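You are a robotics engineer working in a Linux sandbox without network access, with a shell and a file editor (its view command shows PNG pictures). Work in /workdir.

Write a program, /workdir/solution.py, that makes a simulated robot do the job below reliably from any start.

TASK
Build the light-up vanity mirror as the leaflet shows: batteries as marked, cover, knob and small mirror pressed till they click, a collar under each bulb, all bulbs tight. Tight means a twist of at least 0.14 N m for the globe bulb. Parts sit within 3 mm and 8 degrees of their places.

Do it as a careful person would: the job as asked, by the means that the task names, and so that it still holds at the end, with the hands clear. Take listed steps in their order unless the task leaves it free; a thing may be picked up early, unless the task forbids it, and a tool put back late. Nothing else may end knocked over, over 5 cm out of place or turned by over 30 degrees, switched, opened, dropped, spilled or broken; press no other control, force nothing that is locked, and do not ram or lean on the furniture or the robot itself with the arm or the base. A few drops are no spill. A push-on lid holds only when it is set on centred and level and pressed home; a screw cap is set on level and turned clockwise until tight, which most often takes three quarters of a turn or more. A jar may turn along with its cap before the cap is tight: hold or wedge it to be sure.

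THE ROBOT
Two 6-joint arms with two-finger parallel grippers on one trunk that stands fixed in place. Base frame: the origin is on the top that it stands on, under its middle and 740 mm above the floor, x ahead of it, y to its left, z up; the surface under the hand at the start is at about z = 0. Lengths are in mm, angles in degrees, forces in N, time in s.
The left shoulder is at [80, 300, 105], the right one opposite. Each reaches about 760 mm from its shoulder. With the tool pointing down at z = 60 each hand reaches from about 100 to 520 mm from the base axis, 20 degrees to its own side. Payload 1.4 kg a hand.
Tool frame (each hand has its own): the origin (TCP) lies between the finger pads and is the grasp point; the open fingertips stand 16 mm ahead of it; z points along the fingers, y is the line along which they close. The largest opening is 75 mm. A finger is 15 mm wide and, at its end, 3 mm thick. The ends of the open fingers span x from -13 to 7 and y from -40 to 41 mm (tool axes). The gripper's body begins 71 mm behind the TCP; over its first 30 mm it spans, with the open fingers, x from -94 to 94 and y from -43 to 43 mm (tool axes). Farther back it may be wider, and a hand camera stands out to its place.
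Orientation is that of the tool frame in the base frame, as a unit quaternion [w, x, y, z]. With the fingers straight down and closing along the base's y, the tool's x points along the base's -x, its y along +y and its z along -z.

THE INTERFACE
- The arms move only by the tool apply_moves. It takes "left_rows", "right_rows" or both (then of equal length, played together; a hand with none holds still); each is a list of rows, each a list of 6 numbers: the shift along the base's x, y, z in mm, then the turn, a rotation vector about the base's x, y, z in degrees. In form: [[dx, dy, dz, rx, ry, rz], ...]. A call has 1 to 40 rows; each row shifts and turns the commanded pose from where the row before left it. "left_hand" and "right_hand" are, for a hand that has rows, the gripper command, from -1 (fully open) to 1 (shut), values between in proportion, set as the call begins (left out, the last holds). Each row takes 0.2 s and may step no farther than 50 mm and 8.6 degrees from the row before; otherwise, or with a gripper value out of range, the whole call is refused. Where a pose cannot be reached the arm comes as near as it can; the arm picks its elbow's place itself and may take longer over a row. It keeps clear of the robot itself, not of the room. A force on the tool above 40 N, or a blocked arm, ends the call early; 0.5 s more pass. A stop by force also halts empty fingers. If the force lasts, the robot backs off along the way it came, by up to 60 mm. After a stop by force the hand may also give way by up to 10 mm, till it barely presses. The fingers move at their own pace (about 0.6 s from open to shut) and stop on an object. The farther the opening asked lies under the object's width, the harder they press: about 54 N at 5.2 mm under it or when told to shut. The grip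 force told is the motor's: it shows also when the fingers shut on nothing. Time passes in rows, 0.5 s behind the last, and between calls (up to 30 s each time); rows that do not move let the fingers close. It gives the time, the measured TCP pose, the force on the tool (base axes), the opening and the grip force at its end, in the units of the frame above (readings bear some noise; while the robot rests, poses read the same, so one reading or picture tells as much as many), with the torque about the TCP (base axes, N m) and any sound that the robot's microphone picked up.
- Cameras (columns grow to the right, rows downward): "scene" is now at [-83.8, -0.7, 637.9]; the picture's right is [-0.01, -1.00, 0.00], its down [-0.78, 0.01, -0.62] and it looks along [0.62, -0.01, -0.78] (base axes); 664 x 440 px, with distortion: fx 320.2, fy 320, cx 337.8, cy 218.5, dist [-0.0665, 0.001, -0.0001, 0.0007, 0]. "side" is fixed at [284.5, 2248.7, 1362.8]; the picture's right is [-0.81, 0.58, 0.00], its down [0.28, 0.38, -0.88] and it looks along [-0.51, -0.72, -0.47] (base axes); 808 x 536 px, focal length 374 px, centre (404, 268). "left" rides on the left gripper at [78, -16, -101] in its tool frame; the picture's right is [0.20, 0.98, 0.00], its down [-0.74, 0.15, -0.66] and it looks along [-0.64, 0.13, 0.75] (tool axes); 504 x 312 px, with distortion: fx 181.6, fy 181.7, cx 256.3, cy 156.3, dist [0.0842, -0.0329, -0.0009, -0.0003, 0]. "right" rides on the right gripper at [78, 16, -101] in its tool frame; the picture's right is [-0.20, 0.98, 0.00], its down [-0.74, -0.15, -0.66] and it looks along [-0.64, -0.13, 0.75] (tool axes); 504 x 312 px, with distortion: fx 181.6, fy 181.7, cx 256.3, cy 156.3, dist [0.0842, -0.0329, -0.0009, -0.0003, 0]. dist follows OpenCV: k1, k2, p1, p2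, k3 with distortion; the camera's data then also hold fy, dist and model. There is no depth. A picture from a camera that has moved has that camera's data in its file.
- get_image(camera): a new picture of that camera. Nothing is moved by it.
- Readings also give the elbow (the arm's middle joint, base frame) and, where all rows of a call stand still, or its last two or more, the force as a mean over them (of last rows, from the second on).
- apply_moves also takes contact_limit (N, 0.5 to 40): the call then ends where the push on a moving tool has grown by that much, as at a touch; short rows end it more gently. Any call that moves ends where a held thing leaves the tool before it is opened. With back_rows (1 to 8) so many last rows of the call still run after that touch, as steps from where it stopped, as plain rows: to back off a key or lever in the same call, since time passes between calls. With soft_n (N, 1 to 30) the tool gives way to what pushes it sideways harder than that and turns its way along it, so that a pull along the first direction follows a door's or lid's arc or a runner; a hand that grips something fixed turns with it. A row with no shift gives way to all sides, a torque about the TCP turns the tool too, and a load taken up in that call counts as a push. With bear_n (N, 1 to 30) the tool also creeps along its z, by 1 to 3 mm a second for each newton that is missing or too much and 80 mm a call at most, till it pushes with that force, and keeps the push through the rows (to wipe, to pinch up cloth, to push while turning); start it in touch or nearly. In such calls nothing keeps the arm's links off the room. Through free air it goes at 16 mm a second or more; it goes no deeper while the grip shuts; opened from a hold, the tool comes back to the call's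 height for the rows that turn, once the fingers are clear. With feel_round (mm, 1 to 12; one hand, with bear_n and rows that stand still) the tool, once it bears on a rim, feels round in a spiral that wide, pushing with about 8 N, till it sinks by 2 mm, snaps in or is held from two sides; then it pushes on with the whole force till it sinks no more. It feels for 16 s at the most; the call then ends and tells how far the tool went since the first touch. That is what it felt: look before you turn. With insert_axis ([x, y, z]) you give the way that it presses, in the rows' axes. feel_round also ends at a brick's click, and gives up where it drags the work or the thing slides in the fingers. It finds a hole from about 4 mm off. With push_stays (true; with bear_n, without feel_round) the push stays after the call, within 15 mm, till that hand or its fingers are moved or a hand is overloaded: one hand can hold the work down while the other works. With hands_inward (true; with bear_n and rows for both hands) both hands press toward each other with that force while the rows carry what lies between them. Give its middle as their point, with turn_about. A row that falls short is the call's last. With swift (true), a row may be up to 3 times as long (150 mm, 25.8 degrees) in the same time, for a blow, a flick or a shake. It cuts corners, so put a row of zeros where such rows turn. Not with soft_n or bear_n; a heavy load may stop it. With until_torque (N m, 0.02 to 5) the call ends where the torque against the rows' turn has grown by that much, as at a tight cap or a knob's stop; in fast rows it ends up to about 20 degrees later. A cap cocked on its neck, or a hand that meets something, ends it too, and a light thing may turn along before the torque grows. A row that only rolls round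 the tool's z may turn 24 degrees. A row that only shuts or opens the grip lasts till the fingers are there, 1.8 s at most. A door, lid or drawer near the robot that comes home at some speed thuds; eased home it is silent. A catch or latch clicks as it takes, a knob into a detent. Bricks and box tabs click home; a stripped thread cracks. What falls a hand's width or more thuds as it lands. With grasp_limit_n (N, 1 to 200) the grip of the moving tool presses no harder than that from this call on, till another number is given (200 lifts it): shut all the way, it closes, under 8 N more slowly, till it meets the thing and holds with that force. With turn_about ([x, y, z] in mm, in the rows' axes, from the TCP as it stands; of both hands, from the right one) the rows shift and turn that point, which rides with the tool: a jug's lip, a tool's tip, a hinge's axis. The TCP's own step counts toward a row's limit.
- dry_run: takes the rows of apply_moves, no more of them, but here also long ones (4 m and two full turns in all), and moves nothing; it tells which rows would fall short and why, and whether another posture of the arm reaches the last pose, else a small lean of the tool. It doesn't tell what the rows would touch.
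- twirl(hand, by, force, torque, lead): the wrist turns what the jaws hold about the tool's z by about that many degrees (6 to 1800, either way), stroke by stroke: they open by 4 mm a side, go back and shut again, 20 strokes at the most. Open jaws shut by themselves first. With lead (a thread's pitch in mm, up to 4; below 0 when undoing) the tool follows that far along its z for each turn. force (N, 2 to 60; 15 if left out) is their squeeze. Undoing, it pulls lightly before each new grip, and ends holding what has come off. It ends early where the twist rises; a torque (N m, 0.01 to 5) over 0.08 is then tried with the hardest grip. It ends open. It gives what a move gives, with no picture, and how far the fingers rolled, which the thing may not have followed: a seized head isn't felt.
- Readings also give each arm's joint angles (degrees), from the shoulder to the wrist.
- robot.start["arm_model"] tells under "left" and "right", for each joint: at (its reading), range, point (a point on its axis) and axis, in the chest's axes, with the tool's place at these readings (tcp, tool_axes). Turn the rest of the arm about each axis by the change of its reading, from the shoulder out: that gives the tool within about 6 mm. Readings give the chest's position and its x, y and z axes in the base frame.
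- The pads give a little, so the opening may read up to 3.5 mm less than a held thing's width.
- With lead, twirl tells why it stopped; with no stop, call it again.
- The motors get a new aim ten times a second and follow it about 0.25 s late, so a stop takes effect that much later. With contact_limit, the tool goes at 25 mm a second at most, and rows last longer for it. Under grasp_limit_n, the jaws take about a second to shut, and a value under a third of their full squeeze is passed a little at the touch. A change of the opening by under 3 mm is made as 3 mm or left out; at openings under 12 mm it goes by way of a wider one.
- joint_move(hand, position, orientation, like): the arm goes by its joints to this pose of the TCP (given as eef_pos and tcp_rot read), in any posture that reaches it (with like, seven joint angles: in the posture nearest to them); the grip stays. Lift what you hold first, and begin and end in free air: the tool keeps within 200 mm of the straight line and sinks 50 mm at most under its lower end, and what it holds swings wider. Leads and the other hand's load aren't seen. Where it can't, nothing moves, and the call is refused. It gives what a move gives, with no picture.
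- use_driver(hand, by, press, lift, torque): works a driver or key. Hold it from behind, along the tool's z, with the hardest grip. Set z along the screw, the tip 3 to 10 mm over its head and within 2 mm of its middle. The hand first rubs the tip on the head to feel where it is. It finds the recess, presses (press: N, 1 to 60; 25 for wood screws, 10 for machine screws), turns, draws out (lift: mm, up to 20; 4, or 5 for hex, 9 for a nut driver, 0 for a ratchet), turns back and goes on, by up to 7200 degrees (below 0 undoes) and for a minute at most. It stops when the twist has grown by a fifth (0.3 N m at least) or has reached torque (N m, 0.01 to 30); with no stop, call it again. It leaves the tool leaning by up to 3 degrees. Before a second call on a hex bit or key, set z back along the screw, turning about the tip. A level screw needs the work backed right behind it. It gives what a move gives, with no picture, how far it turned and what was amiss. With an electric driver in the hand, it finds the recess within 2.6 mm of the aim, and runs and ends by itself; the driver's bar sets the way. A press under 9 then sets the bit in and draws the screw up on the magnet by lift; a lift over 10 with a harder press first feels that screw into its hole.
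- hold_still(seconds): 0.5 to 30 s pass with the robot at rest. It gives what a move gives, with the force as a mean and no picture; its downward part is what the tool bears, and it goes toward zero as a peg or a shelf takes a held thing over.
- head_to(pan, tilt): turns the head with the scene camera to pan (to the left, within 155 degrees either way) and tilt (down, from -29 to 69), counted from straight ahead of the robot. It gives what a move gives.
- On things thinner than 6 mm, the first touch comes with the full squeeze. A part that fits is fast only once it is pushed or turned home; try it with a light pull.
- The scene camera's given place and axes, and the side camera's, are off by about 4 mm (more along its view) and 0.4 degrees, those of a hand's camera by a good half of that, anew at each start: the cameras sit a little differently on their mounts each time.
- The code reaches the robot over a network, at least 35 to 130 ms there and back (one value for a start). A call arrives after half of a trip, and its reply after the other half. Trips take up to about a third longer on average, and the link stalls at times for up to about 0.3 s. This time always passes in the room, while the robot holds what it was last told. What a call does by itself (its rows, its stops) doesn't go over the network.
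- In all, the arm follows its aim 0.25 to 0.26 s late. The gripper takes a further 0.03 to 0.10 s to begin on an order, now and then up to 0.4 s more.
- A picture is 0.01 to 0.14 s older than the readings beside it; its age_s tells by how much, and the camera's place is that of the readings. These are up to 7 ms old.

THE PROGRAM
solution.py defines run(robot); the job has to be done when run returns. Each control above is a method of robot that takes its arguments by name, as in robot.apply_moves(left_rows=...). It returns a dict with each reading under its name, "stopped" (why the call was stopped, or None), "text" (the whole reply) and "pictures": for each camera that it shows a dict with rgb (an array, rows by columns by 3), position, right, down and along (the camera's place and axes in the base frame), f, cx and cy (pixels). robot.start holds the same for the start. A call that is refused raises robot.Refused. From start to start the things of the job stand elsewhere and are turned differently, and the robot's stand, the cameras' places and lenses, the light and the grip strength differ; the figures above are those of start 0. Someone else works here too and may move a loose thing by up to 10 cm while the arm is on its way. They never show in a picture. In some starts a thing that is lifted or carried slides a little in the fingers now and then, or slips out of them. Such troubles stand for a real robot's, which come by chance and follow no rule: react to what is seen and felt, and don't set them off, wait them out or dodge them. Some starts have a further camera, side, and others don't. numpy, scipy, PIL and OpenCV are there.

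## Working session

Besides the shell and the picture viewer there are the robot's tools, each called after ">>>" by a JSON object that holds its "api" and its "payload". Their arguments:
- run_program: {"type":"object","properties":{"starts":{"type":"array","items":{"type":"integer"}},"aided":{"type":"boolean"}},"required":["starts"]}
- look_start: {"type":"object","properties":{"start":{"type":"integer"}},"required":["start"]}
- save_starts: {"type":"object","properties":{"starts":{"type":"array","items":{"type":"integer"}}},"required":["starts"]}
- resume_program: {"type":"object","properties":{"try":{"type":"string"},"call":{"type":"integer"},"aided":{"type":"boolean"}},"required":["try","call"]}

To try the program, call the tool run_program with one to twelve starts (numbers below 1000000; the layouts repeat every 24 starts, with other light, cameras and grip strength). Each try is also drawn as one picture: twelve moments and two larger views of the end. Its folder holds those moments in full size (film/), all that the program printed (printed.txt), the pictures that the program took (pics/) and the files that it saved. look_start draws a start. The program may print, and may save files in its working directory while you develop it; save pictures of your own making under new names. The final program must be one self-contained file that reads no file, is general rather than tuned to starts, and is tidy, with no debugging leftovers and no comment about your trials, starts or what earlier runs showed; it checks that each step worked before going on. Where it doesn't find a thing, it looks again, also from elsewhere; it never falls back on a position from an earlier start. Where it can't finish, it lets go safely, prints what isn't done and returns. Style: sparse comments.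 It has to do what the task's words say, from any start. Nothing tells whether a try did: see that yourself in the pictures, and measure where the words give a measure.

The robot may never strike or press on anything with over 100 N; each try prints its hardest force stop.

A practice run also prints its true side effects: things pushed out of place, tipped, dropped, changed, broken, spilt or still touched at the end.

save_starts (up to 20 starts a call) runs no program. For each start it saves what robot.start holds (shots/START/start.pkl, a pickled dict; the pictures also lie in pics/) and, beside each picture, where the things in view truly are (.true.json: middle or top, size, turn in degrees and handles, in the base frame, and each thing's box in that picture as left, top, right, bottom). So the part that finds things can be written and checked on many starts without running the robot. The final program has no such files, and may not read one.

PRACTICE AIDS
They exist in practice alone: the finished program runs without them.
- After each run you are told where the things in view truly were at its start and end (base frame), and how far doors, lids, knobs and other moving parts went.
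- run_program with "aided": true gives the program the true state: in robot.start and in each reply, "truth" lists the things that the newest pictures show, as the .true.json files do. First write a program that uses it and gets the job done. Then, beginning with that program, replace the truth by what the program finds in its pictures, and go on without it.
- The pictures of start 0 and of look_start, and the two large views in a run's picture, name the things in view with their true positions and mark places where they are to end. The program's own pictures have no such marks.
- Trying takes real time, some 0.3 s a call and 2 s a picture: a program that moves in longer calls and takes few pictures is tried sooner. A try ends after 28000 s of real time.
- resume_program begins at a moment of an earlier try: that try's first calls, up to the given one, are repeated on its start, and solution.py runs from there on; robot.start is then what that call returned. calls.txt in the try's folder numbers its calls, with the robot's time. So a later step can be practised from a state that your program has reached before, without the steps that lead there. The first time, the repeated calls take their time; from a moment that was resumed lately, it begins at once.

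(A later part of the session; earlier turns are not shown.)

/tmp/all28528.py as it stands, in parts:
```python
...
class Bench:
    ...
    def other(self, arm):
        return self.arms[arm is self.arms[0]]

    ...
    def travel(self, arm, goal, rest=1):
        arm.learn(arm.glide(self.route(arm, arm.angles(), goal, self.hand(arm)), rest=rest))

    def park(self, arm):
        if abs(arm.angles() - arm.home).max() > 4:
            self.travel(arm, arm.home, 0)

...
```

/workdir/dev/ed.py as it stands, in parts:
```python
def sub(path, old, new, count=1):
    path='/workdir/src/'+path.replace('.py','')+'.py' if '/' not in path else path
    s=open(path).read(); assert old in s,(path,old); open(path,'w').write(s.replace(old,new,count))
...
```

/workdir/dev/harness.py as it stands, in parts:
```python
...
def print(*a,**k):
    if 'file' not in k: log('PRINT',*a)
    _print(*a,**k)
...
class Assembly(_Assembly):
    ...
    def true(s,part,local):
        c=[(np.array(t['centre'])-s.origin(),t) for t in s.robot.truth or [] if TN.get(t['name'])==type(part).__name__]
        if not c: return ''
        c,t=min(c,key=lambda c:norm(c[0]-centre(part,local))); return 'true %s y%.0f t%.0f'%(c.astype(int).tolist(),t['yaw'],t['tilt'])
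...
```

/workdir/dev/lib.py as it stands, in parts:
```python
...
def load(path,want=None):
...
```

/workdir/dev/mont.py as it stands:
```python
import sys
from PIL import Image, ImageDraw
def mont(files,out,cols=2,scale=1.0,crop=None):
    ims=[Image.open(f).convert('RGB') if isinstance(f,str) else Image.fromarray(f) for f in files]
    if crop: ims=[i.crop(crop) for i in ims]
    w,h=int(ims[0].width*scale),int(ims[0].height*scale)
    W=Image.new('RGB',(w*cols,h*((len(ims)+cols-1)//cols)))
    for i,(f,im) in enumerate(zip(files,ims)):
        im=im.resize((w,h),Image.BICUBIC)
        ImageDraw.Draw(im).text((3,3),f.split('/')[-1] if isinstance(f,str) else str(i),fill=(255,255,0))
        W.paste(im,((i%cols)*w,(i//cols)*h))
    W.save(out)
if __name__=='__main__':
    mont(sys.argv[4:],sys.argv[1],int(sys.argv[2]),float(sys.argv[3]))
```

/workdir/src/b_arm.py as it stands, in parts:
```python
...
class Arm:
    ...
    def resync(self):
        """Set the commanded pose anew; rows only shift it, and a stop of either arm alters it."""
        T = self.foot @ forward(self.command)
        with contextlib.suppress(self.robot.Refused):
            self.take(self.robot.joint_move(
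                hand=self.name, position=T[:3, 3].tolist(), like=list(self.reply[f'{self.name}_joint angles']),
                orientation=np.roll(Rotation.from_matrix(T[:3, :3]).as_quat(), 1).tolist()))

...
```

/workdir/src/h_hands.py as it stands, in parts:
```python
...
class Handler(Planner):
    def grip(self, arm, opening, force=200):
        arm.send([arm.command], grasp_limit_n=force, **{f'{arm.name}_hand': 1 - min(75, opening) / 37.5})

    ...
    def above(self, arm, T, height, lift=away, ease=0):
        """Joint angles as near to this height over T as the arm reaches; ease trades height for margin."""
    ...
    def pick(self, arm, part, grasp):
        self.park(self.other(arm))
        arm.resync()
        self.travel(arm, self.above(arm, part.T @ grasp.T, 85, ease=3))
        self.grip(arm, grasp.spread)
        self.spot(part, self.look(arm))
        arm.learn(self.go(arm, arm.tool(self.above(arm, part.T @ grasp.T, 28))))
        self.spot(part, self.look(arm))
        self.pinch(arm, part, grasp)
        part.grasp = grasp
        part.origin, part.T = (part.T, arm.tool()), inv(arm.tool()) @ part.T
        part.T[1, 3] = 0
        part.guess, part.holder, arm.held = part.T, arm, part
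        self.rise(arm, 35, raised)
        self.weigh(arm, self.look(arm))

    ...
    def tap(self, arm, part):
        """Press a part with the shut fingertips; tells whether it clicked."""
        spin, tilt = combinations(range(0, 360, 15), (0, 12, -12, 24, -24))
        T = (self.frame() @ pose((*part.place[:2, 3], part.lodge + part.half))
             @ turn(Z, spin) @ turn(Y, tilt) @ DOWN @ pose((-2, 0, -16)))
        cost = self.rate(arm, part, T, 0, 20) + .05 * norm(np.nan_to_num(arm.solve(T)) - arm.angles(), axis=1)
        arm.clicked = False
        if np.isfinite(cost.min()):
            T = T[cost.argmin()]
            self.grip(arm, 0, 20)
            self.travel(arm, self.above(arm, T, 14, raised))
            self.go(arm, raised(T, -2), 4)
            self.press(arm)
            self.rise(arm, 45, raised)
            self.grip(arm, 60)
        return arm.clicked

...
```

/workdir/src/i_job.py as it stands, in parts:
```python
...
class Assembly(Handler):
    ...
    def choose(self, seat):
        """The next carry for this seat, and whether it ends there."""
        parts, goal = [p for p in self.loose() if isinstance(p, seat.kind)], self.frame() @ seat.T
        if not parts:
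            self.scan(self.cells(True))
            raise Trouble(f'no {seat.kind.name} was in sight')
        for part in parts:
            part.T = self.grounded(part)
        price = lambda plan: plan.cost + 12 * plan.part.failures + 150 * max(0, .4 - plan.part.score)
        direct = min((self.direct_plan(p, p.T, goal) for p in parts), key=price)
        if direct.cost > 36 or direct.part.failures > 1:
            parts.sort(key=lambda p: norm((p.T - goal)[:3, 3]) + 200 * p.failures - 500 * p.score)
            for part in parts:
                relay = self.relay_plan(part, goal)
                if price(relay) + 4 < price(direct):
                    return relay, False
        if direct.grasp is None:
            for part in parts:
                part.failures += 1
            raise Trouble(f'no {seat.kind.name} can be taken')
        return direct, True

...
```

```bash
cd /workdir && cat dev/harness.py dev/p1.py dev/fake.py dev/c4.py dev/ed.py dev/brief.sh dev/seg.sh dev/show.py; ls runs | tail -20; ls shots | head -50
```

```text
# ======== development harness
import pickle, traceback, time, os
LOG=open('log.txt','w')
def log(*a):
    with np.printoptions(precision=1,suppress=True,linewidth=200): print(*a,file=LOG,flush=True)
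TN={'globe bulb':'Bulb','dimmer knob':'Knob','battery':'Battery','magnifying mirror':'Mirror','battery cover':'Cover','bulb collar':'Collar'}
FRT=np.array([(345,70),(295,220),(345,-230),(295,120),(345,20),(345,170),(345,120),(295,320),(295,520)])
def six(T): return np.r_[T[:3,3],heading(T[:3,0]),angle(T[:3,2],Z)]
def centre(p,T): return apply(T,[(0,0,-13 if isinstance(p,Bulb) else 0)])[0]
class Spy:
    def __init__(s,robot): s.r=robot; s.n=0; s.last=None; s.start=robot.start; s.Refused=robot.Refused; s.clock=0; s.truth=None
    def __getattr__(s,k):
        f=getattr(s.r,k)
        def g(*a,**kw):
            t0=time.time()
            try: r=s.last=f(*a,**kw)
            except s.Refused as e: log('   REFUSED',k,str(e)[:200]); raise
            SPENT[k]=SPENT.get(k,0)+np.array([1,time.time()-t0]); s.n+=1; s.clock=r.get('clock',s.clock)
            if k=='get_image': s.truth=r.get('truth')
            odd={x:r[x] for x in r if x not in s.start and x not in ('truth','taken','stops so far') and 'joints allow' not in x and 'mean force' not in x}
            if k!='dry_run' and (r.get('stopped') or odd): log('   call',s.n,k,odd or r.get('stopped'))
            return r
        return g
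def pack(v): return dict(n=v.n,h=v.arm.name,state=v.state,opening=v.opening,T=v.T,local=v.local,quality=v.quality,depth=cv2.imencode('.png',v.depth.astype(np.uint16))[1],truth=v.truth,held=v.held,mount=v.mount,frame=v.frame,fits=v.fits)
HOVER=[]; _glide=Arm.glide
def glide(s,route,step=32,*a,**k):
    b=(s.name,JOB.robot.n,step,s.command.copy(),s.read.copy(),s.angles(),np.array(route[-1]),s.drag.copy()); r=_glide(s,route,step,*a,**k)
    if step<=3: HOVER.append(b+(s.command.copy(),s.read.copy(),s.angles()))
    return r
Arm.glide=glide
import resource
OUT=[]; SPENT={}; VIEWS=[]; _fit=fit_part; _print=print
def fit_part(part,T,views,*a):
    r=_fit(part,T,views,*a)
    if views and hasattr(views[-1],'fits') and True: views[-1].fits[1:]=[]; views[-1].fits.append((type(part).__name__,inv(views[-1].T)@r[0],r[1]))
    return r
def print(*a,**k):
    if 'file' not in k: log('PRINT',*a)
    _print(*a,**k)
_Assembly=Assembly
class Assembly(_Assembly):
    def origin(s): return np.r_[FRT[norm(FRT-s.board[:2,3],axis=1).argmin()],0]
    def true(s,part,local):
        c=[(np.array(t['centre'])-s.origin(),t) for t in s.robot.truth or [] if TN.get(t['name'])==type(part).__name__]
        if not c: return ''
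        c,t=min(c,key=lambda c:norm(c[0]-centre(part,local))); return 'true %s y%.0f t%.0f'%(c.astype(int).tolist(),t['yaw'],t['tilt'])
    def snap(s,arm):
        v=super().snap(arm); v.n=s.robot.n; v.truth=s.robot.truth; v.held=arm.held and arm.held.name; v.mount=arm.mount(); v.frame=s.frame(); v.fits=[]
        VIEWS.append(v)
        while len(VIEWS)>2+len(OUT): OUT.append(pack(VIEWS[len(OUT)])); VIEWS[len(OUT)-1]=None
        return v
    def scan(s,cells,views=()):
        old=s.loose(); super().scan(cells,views); F=inv(s.frame())
        log('SCAN',len(cells),'call',s.robot.n,' '.join('%s%.0f(%d,%d,%d)'%(p.name[:3],100*p.score,*(F@p.T)[:3,3].round()) for p in s.loose() if p not in old))
    def choose(s,seat):
        s.plans=getattr(s,'plans',0)+1
        t=time.process_time(); plan,final=super().choose(seat); p=plan.part
        log('PLAN' if final else 'RELAY',p.name,plan.arm.name,'cost %.0f spread %.0f tilts %.0f %.0f'%(plan.cost,plan.grasp.spread,angle((p.T@plan.grasp.T)[:3,2],-Z),angle((plan.goal@plan.grasp.T)[:3,2],-Z)),six(inv(s.frame())@p.T),'->',(inv(s.frame())@plan.goal)[:3,3],'%.0fs'%(time.process_time()-t),'call',s.robot.n)
        return plan,final
    def spot(s,part,view):
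        try: super().spot(part,view)
        finally: view.fits.insert(0,(type(part).__name__,inv(view.T)@part.T,part.score)); L=inv(s.frame())@part.T; log('  spot',view.n,'%.2f'%part.score,centre(part,L),'t%.0f'%angle(L[:3,2],Z),s.true(part,L))
    def grip(s,arm,opening,force=200):
        super().grip(arm,opening,force)
        if force==8: log('  shut',arm.opening,'z %.1f'%arm.tool()[2,3],s.miss)
    def weigh(s,arm,view,*a):
        super().weigh(arm,view,*a); p=arm.held; view.fits.insert(0,(type(p).__name__,inv(arm.mount())@p.T,p.share))
        if view.n!=getattr(s,'sighting',None): log('  weigh',view.n,gap(p.T,inv(p.grasp.T)),'%.2f'%view.fits[0][2],arm.opening)
    def sight(s,arm,*a):
        s.sighting=s.robot.n+1; v=super().sight(arm,*a); p=arm.held
        if p: L=s.seen(arm); log('  sight',v.n,centre(p,L),'lean %.1f'%s.lean(p,L),s.true(p,L),'| %d/%d %.2f'%(*v.quality[:2],v.fits[0][2]))
        return v
    def go(s,arm,T,step=14,**k):
        r=super().go(arm,T,step,**k)
        if arm.held and step<4: log('    go',six(s.seen(arm)),arm.reply[arm.name+'_ft_force'])
        if step==7: s.miss=gap(arm.tool(),T)[:3]
        return r
    def peck(s,arm,aim):
        n=s.robot.n; super().peck(arm,aim); log('    peck',s.robot.n-n,aim[:3,3],'->',six(s.seen(arm)),arm.reply[arm.name+'_ft_force'])
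    def press(s,arm):
        n=s.robot.n; super().press(arm); log('  press','clicked' if arm.clicked else 'NO CLICK',s.robot.n-n-1,six(s.seen(arm)) if arm.held else 'tips')
    def stroke(s,arm,T):
        t=super().stroke(arm,T); s.tw=getattr(s,'tw',[])+[t]; return t
    def screw(s,part):
        s.tw=[]; r=super().screw(part); log('  screw',r,part.turned,'idle %.2f'%s.tw[0],' '.join('%.0f'%(100*t) for t in s.tw[2::2]),s.true(part,part.place)); return r
    def confirm(s,arm,part):
        r=super().confirm(arm,part); v=VIEWS[-1]; L=inv(s.frame())@v.T@v.fits[-1][1]; log('  confirm',v.n,r,'%.2f'%v.fits[-1][2],gap(L,part.sitting())[:3],'%.1f'%s.lean(part,L),s.true(part,part.place)); return r
    def recover(s):
        global TROUBLES; TROUBLES+=1
        if TROUBLES>MAXT: raise RuntimeError('too many troubles')
        super().recover()
    def prepare(s):
        if not RESUME: return super().prepare()
        st=pickle.load(open(RESUME,'rb')); now=s.robot.r.start; s.__dict__.update(st)
        for a in s.arms: a.robot=s.robot; a.errors=s.x[s.slots[a.name][0]:s.slots[a.name][-1]+1]
        s.snags=getattr(s,'snags',[])
        for p in s.parts:
            if not hasattr(p,'fast'): p.fast=p.place is not None; p.turned=0
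        s.robot.n=int(RESUME.split('/')[-1].split('.')[0])
    def fill(s,seat):
        if seat.done() or (ONLY and not ONLY(s.seats.index(seat))): return
        for a in s.arms: a.robot=None; a.reply={k:v for k,v in a.reply.items() if k!='pictures'}
        pickle.dump({k:v for k,v in s.__dict__.items() if k!='robot'},open('%d.state'%s.robot.n,'wb'))
        for a in s.arms: a.robot=s.robot
        log('== seat',s.seats.index(seat),seat.kind.name,'call',s.robot.n,'clock',s.robot.clock,'frame',s.x[-3:],*[(a.drag*100).T.astype(int).tolist() for a in s.arms if s.seats.index(seat)%6==0])
        super().fill(seat)
        if s.seats.index(seat)%6==0: log('MB',resource.getrusage(0).ru_maxrss//1024)
    def __init__(s,robot):
        global JOB; JOB=s
        global RESUME
        if robot.start['clock']>5:
            import glob
            def dist(f):
                r=max((a.reply for a in pickle.load(open(f,'rb'))['arms']),key=lambda r:r['clock'])
                return abs(r['clock']-robot.start['clock'])+sum(norm(np.subtract(r[k],robot.start[k])) for k in ('left_eef_pos','right_eef_pos'))
            RESUME=min(glob.glob('/workdir/runs/*/*.state'),key=dist)
            log('RESUME',RESUME)
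        if RESUME: robot.start=pickle.load(open(os.path.dirname(RESUME)+'/start.pkl','rb'))
        pickle.dump(robot.start,open('start.pkl','wb')); super().__init__(robot)
for _c in (Battery,Cover,Knob,Mirror,Collar,Bulb,Arm,Seat,Grasp): _c.__module__='kit'
import types, sys
sys.modules['kit']=_m=types.ModuleType('kit'); _m.__dict__.update({c.__name__:c for c in (Battery,Cover,Knob,Mirror,Collar,Bulb,Arm,Seat,Grasp)})
TROUBLES=0; MAXT=5; RESUME=None; ONLY=None; _run=run
def run(robot):
    t=time.time()
    try: _run(Spy(robot))
    except Exception: log(traceback.format_exc()); _print(traceback.format_exc()[-400:])
    B=JOB; log('END call',B.robot.n,'clock',B.robot.clock,'real %.0f'%(time.time()-t),'cpu %.0f'%time.process_time(),'MB',resource.getrusage(0).ru_maxrss//1024)
    out=OUT+[pack(v) for v in VIEWS[len(OUT):]]; pickle.dump(HOVER,open('hover.pkl','wb'))
    pickle.dump(dict(views=out,x=B.x,P=B.P,board=B.board,white=[a.white for a in B.arms],lens=[a.lens for a in B.arms],mount=[a.given_mount for a in B.arms]),open('log.pkl','wb'))
# planner dry test on the true poses of all layouts
exec(open('dev/lib.py').read())
import json
def true_parts(s):
    T={}
    for f in glob.glob(f'shots/{s}/pics/*.true.json'):
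        for t in json.load(open(f))['things']:
            if t['name'] in NAMES: T[(t['name'],tuple(t['centre']))]=t
    out=[]
    for t in T.values():
        k=globals()[NAMES[t['name']]]
        if k is Bulb: out.append(k(pose(t['centre'])@turn(Z,t['yaw'])@turn(Y,t['tilt'])@pose(13*Z)))
        else: out.append(k(pose(t['centre'])@turn(Z,t['yaw'])))
    return out
def setup(s):
    R=Fake(s); B=Assembly(R); B.x[-3:]=(*FR[s],0); B.board=B.frame(); B.surveyed=True; B.parts=true_parts(s)
    B.seats=[Seat(Battery,xy,-90) for xy in BAYS]+[Seat(Cover,HOLDER,90),Seat(Knob,SHAFT),Seat(Mirror,PEG)]+[Seat(k,xy) for k in (Collar,Bulb) for xy in SOCKETS]
    return B
if __name__=='__main__':
  for s in eval(sys.argv[1]):
    B=setup(s); t0=time.time(); line=[]
    for seat in B.seats:
        if not [p for p in B.loose() if isinstance(p,seat.kind)]: continue
        txt=seat.kind.__name__[:3]
        for k in range(4):
            try: plan,final=B.choose(seat)
            except Trouble: txt+='!'; continue
            p=plan.part; txt+='%s%s%.0f[%.0f](%.0f,%.0f)'%(':' if final else '~',plan.arm.name[0].upper(),plan.cost,plan.grasp.spread,angle((p.T@plan.grasp.T)[:3,2],-Z),angle((plan.goal@plan.grasp.T)[:3,2],-Z))
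            p.T=plan.goal
            if final:
                p.place=inv(B.frame())@p.T
                if seat.kind is Bulb:
                    m,G=max((B.sweep_plan(a,p) for a in B.arms),key=lambda o:o[0]); txt+='s%s'%('X' if G is None else '%d/%.0f'%(5*len(G)-5,angle(G[0][:3,2],-Z)))
                break
        else: txt+='FAIL'+str([p.T[:2,3].round() for p in B.loose() if isinstance(p,seat.kind)])
        if not final or '~' in txt or '!' in txt or plan.cost>33: line.append(txt)
        if 'FAIL' in txt: B.parts=[p for p in B.parts if p.place is not None or not isinstance(p,seat.kind)]
    print(s,'%.0fs'%(time.time()-t0),' '.join(line),flush=True)
# kinematic stand-in for the robot with a crude renderer (development only)
import pickle, json, copy
FR={0:(345,70),3:(345,70),7:(345,70),10:(345,70),16:(345,70),19:(345,70),20:(345,70),21:(345,70),1:(295,220),8:(295,220),2:(345,-230),13:(345,-230),4:(295,120),12:(295,120),5:(345,20),6:(345,170),9:(345,170),11:(345,170),15:(345,170),22:(345,170),14:(345,120),17:(295,320),18:(295,520),23:(295,520)}
class Refused(Exception): pass
class Fake:
    Refused=Refused
    def __init__(s,seed,err=1):
        s.start=pickle.load(open(f'/workdir/shots/{seed%24}/start.pkl','rb')); s.rng=np.random.default_rng(seed)
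        s.F=pose((*FR[seed%24],0)); s.clock=0; s.calls=0; s.pics=0; s.polys=[]
        s.A={h:Arm(s,h,ERROR_MEAN+err*ERROR_SD*s.rng.normal(size=len(ERROR_SD))*.8) for h in ('left','right')}
    def reply(s,stopped=None):
        r=dict(stopped=stopped,text='',clock=s.clock)
        for h,A in s.A.items():
            T=A.foot@forward(A.read); q=A.read*A.signs+[0,0,90,0,90,0]
            r.update({h+'_eef_pos':T[:3,3].round(1),h+'_tcp_rot':np.roll(Rotation.from_matrix(T[:3,:3]).as_quat(),1).round(3),h+'_joint angles':np.insert(q,2,0).round(1),h+'_opening':A.opening,h+'_grasp_force':0,h+'_ft_force':[0,0,0],h+'_wrist_torque':[0,0,0]})
        return r
    def apply_moves(s,**k):
        s.calls+=1
        for h,A in s.A.items():
            rows=k.get(h+'_rows')
            if rows is None: continue
            assert 1<=len(rows)<=40
            if h+'_hand' in k: assert -1<=k[h+'_hand']<=1; s.grip(A,(1-k[h+'_hand'])*37.5)
            for r in rows:
                r=np.array(r,float); assert norm(r[:3])<=50 and norm(r[3:])<=8.6,r
                A.command=inverse(moved(forward(A.command),r)); assert np.isfinite(A.command).all()
                A.read=np.clip(A.read,A.command-FRICTION*.8,A.command+FRICTION*.8)
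                s.step(A)
            s.clock+=.2*len(rows)+.6
        return s.reply()
    def grip(s,A,o): A.opening=o
    def step(s,A): pass
    def things(s): return []
    def get_image(s,camera):
        s.pics+=1; A=s.A[camera]; v=View(A,np.zeros((312,504,3),np.uint8),A.camera(A.state(),A.errors)); K=2
        im=np.full((312*K,504*K,3),(190,180,165),np.uint8)
        def poly(P,c):
            P=np.array(P,float); P=np.vstack([np.linspace(a,b,max(2,int(norm(a-b)/10))) for a,b in zip(P,np.roll(P,-1,0))])
            p=(P-v.T[:3,3])@v.T[:3,:3]
            if (p[:,2]<.45*norm(p,axis=1)).all() and norm(P[0]-P[len(P)//2])<300: return
            p[:,2]=np.maximum(p[:,2],norm(p[:,:2],axis=1)/1.64)
            cv2.fillPoly(im,[((v.image_of(p)*K+(K-1)/2)*16).round().astype(np.int32)],c,cv2.LINE_AA,4)
        rect=lambda x0,x1,y0,y1,z:apply(s.F,[(x0,y0,z),(x1,y0,z),(x1,y1,z),(x0,y1,z)])
        poly(rect(-145,355,-440,440,8),(115,110,112))
        for y in (240,-240): poly(rect(-121,101,y-18,y+18,29),(175,135,85))
        poly(rect(-129.6,129.6,-168.6,168.6,29.3),(215,200,190)); poly(rect(-67.5,120.3,-107.6,107.6,32.3),(170,125,50)); poly(rect(-65.1,117.9,-105.2,105.2,32.3),(120,120,118))
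        poly(rect(-106.6,-93.4,-60,125,31),(45,45,45))
        for x,y in BAYS: poly(rect(x-4,x+4,y-22,y-16,31),(200,70,50))
        for xy in SOCKETS: poly(apply(s.F,np.add((*xy,50),12*circle(20))),(210,195,185)); poly(apply(s.F,np.add((*xy,50),6.8*circle(20))),(40,35,30))
        for P,c in sorted(s.things(),key=lambda t:-norm(t[0].mean(0)-v.T[:3,3])):
            p=(P-v.T[:3,3])@v.T[:3,:3]
            if (p[:,2]>.53*norm(p,axis=1)).all(): cv2.fillConvexPoly(im,cv2.convexHull(((v.image_of(p)*K+(K-1)/2)*16).round().astype(np.int32)),c,cv2.LINE_AA,4)
        im=cv2.resize(im,(504,312),interpolation=cv2.INTER_AREA)
        v.block(carried(A.tool(),g-[0,0,0,1.5]) for g in hand_groups(A,A.opening))
        keep=s.held_mask(A,v) if hasattr(s,'held_mask') else False
        im[(v.depth<1000)&(v.depth>0)&~keep]=50
        return dict(pictures={camera:dict(rgb=np.clip(im+s.rng.normal(0,2,im.shape),0,255).astype(np.uint8))})
exec(open('dev/lib.py').read())
def state(path):
    st=pickle.load(open(path,'rb')); seed=int(path.split('start')[-1].split('/')[0]); B=Assembly(Fake(seed)); B.__dict__.update(st)
    for a in B.arms: a.errors=B.x[B.slots[a.name][0]:B.slots[a.name][-1]+1]
    return B
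if __name__=='__main__':
    B=state('runs/023_start5/110.state')
    for p in B.loose(): print(p.name,'%.2f'%p.score,(inv(B.frame())@p.T)[:3,3].round(),heading(p.T[:3,0]).round())
def sub(path, old, new, count=1):
    path='/workdir/src/'+path.replace('.py','')+'.py' if '/' not in path else path
    s=open(path).read(); assert old in s,(path,old); open(path,'w').write(s.replace(old,new,count))
def between(path, a, b, new):
    path='/workdir/src/'+path.replace('.py','')+'.py' if '/' not in path else path
    s=open(path).read(); i=s.index(a); j=s.index(b,i+1) if b else len(s); open(path,'w').write(s[:i]+new+s[j:])
#!/bin/bash
# brief.sh dir : log without routine lines
grep -v -E '^    (peck|go)|^  sight|heard.: .snap|^  File|^    [a-z~^]|^  press clicked|confirm [0-9]+ True' $1/log.txt | sed -E 's/ \[\[.*//; s/ +/ /g' | cut -c1-${2:-170}
#!/bin/bash
awk -v a="$2" -v b="$3" 'index($0,a){f=1} f{print} f&&index($0,b){exit}' /workdir/runs/$1/log.txt | sed -E 's/ +/ /g; s/\[ /[/g' | cut -c1-${4:-150}
exec(open('dev/lib.py').read())
ims=[]; kw=eval('dict('+(sys.argv[2] if len(sys.argv)>2 else '')+')'); cols=kw.pop('cols',5)
for path,idx in eval(sys.argv[1]).items():
    D,B,V=load(path,lambda d:d['n'] in idx); ims+=[fitcrop(V[i],**kw) for i in idx if i in V]
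mont(ims,'v/a.png',cols,1)
023_start0
023_start2
023_start5
023_start6
024_start0
025_start0
026_start0
027_start0
028_start1
028_start13
028_start17
028_start21
028_start3
028_start4
028_start8
028_start9
029_start17
029_start3
029_start32
029_start33
0
1
10
11
12
13
14
15
16
17
18
19
2
20
21
22
23
3
4
5
6
7
8
9
```

View /workdir/start0/pics/000_scene.png

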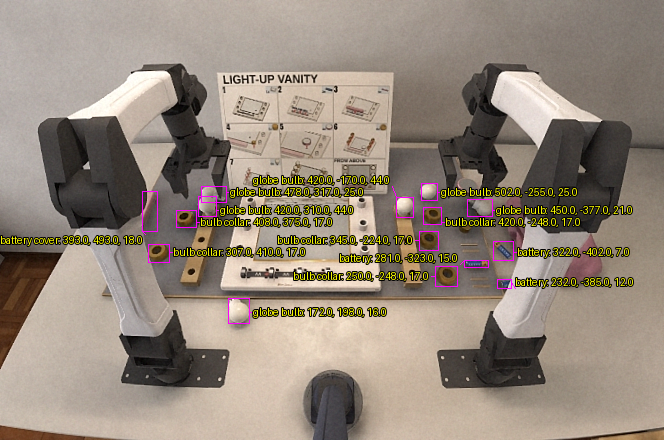

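```bash
cd /workdir && cat > /tmp/e.py <<'EOF'
exec(open('/workdir/dev/ed.py').read())
sub('i_job',"150 * max(0, .4 - plan.part.score)","150 * max(0, .5 - plan.part.score)")
sub('h_hands',"""            self.grip(arm, 0, 20)
            self.travel""","""            self.grip(arm, 0, 20)
            arm.resync()
            self.travel""")
sub('h_hands',"""        self.park(self.other(arm))
        self.travel(arm, self.above(arm, poses()[0], 50))""","""        self.park(self.other(arm))
        arm.resync()
        self.travel(arm, self.above(arm, poses()[0], 50))""")
EOF
python /tmp/e.py; cat dev/lib.py; python - <<'EOF'
import json,glob
for s in (18,23):
    T={}
    for f in glob.glob(f'/workdir/shots/{s}/pics/*.true.json'):
        for t in json.load(open(f))['things']:
            T[(t['name'],tuple(t['centre']))]=t
    for k,t in sorted(T.items()): print(s,k,t.get('yaw'),t.get('tilt'))
EOF
```

```text
import sys,time,pickle,glob,os
os.chdir('/workdir'); sys.path.insert(0,'dev')
_f=f'/tmp/all{os.getpid()}.py'; open(_f,'w').write(''.join(open(f).read() for f in sorted(glob.glob('src/[a-z]_*.py'))+['dev/fake.py']).replace('~keep','np.logical_not(keep)')); exec(compile(open(_f).read(),_f,'exec'))
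np.set_printoptions(precision=2,suppress=True,linewidth=220)
from mont import mont
from PIL import Image
import types
sys.modules['kit']=_m=types.ModuleType('kit'); _m.__dict__.update({c.__name__:c for c in (Battery,Cover,Knob,Mirror,Collar,Bulb,Arm,Seat,Grasp)})
def load(path,want=None):
    if not path.startswith('runs'): path='runs/%03d_start%s'%(int(path.split('/')[0]),path.split('/')[1])
    D=pickle.load(open(path+'/log.pkl','rb')); seed=int(path.split('start')[-1]); R=Fake(seed); B=Assembly(R)
    B.x[:]=D['x'];B.P=D['P'];B.board=D['board']; V={}; B.surveyed=True
    for a,w,l,m in zip(B.arms,D['white'],D['lens'],D['mount']): a.white,a.lens,a.given_mount=w,l,m
    fs=sorted((f for f in glob.glob(path+'/pics/*.png') if not os.path.basename(f).startswith('000_')),key=lambda f:int(os.path.basename(f).split('_')[0]))
    fs=fs[len(fs)-len(D['views']):] if len(fs)>=len(D['views']) else fs
    for d,f in zip(D['views'],fs):
        if want and not want(d): continue
        rgb=np.array(Image.open(f).convert('RGB'))
        a=B.arms[d['h']=='right']; v=View(a,rgb,d['T']); v.raw=rgb; v.depth=cv2.imdecode(d['depth'],-1).astype(np.float32); v.file=f
        for k in ('state','opening','local','quality','truth','n','fits','held','mount'): setattr(v,k,d[k])
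        v.frame=d.get('frame'); v.extra=d.get('extra'); V[v.n]=v
    B.W=B.board@inv(R.F); B.F=R.F
    return D,B,V
def draw(v,pts=(),scale=1,mask=False,crop=None,text=''):
    im=v.raw.copy()
    if mask: im[v.depth<1000,2]=160
    im=cv2.resize(im,None,fx=scale,fy=scale,interpolation=cv2.INTER_CUBIC)
    for P,c in pts:
        for u in (v.project(P) if P.shape[-1]==3 else P).reshape(-1,2): cv2.circle(im,tuple((((u+.5)*scale-.5)*8).astype(int)),6,c,-1,cv2.LINE_AA,3)
    if crop is not None:
        u=(v.project(np.array(crop[0]))+.5)*scale; h=crop[1]; im=cv2.getRectSubPix(im,(2*h,2*h),(float(round(u[0]))+.5,float(round(u[1]))+.5))
    if text: cv2.putText(im,text,(2,im.shape[0]-4),0,.4,(255,255,0))
    return im
NAMES={'globe bulb':'Bulb','dimmer knob':'Knob','battery':'Battery','magnifying mirror':'Mirror','battery cover':'Cover','bulb collar':'Collar'}
def centre(p,T=None):
    T=p.T if T is None else T
    return apply(T,[(0,0,-13 if isinstance(p,Bulb) else 0)])[0]
def marks_of(v,p,T=None):
    P,t,o=p.outline(p.T if T is None else T,v.T[:3,3]); f,nn,st,shown=v.edges(P,t,o,'tones',0,2); r=((f-v.project(P))*nn).sum(1); g=st>.022
    return [(P[g&(abs(r)<.7)],(0,255,0)),(P[g&(abs(r)>=.7)],(0,120,255)),(P[shown&~g],(255,0,0))]
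def fitcrop(v,scale=3,h=130,k=0,outline=True,full=False):
    if not v.fits: return draw(v,[],scale,crop=None if full else (v.T[:3,3]+v.T[:3,2]*100,h),text=str(v.n))
    n,Tc,sh=v.fits[k]; p=globals()[n](v.T@Tc)
    return draw(v,marks_of(v,p) if outline else [],scale,crop=None if full else (centre(p),h),text=f'{v.n} {n} {sh:.2f} reg{v.local is not None}')
18 ('battery', (323.0, 210.0, 15.0)) 88.0 0
18 ('battery', (327.0, 144.0, 15.0)) -6.0 0
18 ('battery cover', (389.0, 928.0, 18.0)) -177.0 0
18 ('bulb collar', (329.0, 67.0, 14.0)) -13.0 15
18 ('bulb collar', (505.0, 163.0, 17.0)) -82.0 0
18 ('craft board', (400.0, 520.0, 15.0)) -90.0 0
18 ('globe bulb', (369.0, 280.0, 44.0)) -101.0 0
18 ('globe bulb', (388.0, 195.0, 25.0)) -107.0 74
18 ('globe bulb', (468.0, 253.0, 25.0)) -82.0 74
18 ('leaflet', (544.0, 520.0, 141.0)) -90.0 0
18 ('magnifying mirror', (434.0, 78.0, 15.0)) -46.0 17
18 ('mirror frame', (295.0, 520.0, 29.0)) -90.0 0
18 ('pink pyjama shorts', (326.0, -84.0, 34.0)) None None
23 ('battery cover', (250.0, 926.0, 18.0)) -89.0 0
23 ('bulb collar', (461.0, 849.0, 17.0)) -84.0 0
23 ('bulb collar', (493.0, 253.0, 17.0)) -11.0 0
23 ('craft board', (400.0, 520.0, 15.0)) -90.0 0
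23 ('globe bulb', (408.0, 252.0, 25.0)) 73.0 74
23 ('globe bulb', (425.0, 170.0, 25.0)) -166.0 74
23 ('globe bulb', (472.0, 788.0, 25.0)) 50.0 74
23 ('globe bulb', (492.0, 193.0, 25.0)) 89.0 74
23 ('leaflet', (544.0, 520.0, 141.0)) -90.0 0
23 ('magnifying mirror', (424.0, 88.0, 15.0)) -70.0 0
23 ('mirror frame', (295.0, 520.0, 29.0)) -90.0 0
23 ('pink pyjama shorts', (326.0, -84.0, 34.0)) None None
23 ('wash case', (245.0, -40.0, -94.0)) -90.0 0
```

```bash
cd /workdir && ls shots/18/pics shots/23/pics; python - <<'EOF'
from PIL import Image
ims=[Image.open(f'/workdir/shots/{s}/pics/000_{c}.png').convert('RGB') for s in (18,23) for c in ('scene','left')]
W=Image.new('RGB',(664+704,880))
for i,im in enumerate(ims):
    if i%2: im=im.resize((704,436))
    W.paste(im,((i%2)*664,(i//2)*440))
W.save('v/a.png')
EOF
```

```text
shots/18/pics:
000_left.json
000_left.png
000_left.true.json
000_right.json
000_right.png
000_right.true.json
000_scene.json
000_scene.png
000_scene.true.json

shots/23/pics:
000_left.json
000_left.png
000_left.true.json
000_right.json
000_right.png
000_right.true.json
000_scene.json
000_scene.png
000_scene.true.json
```

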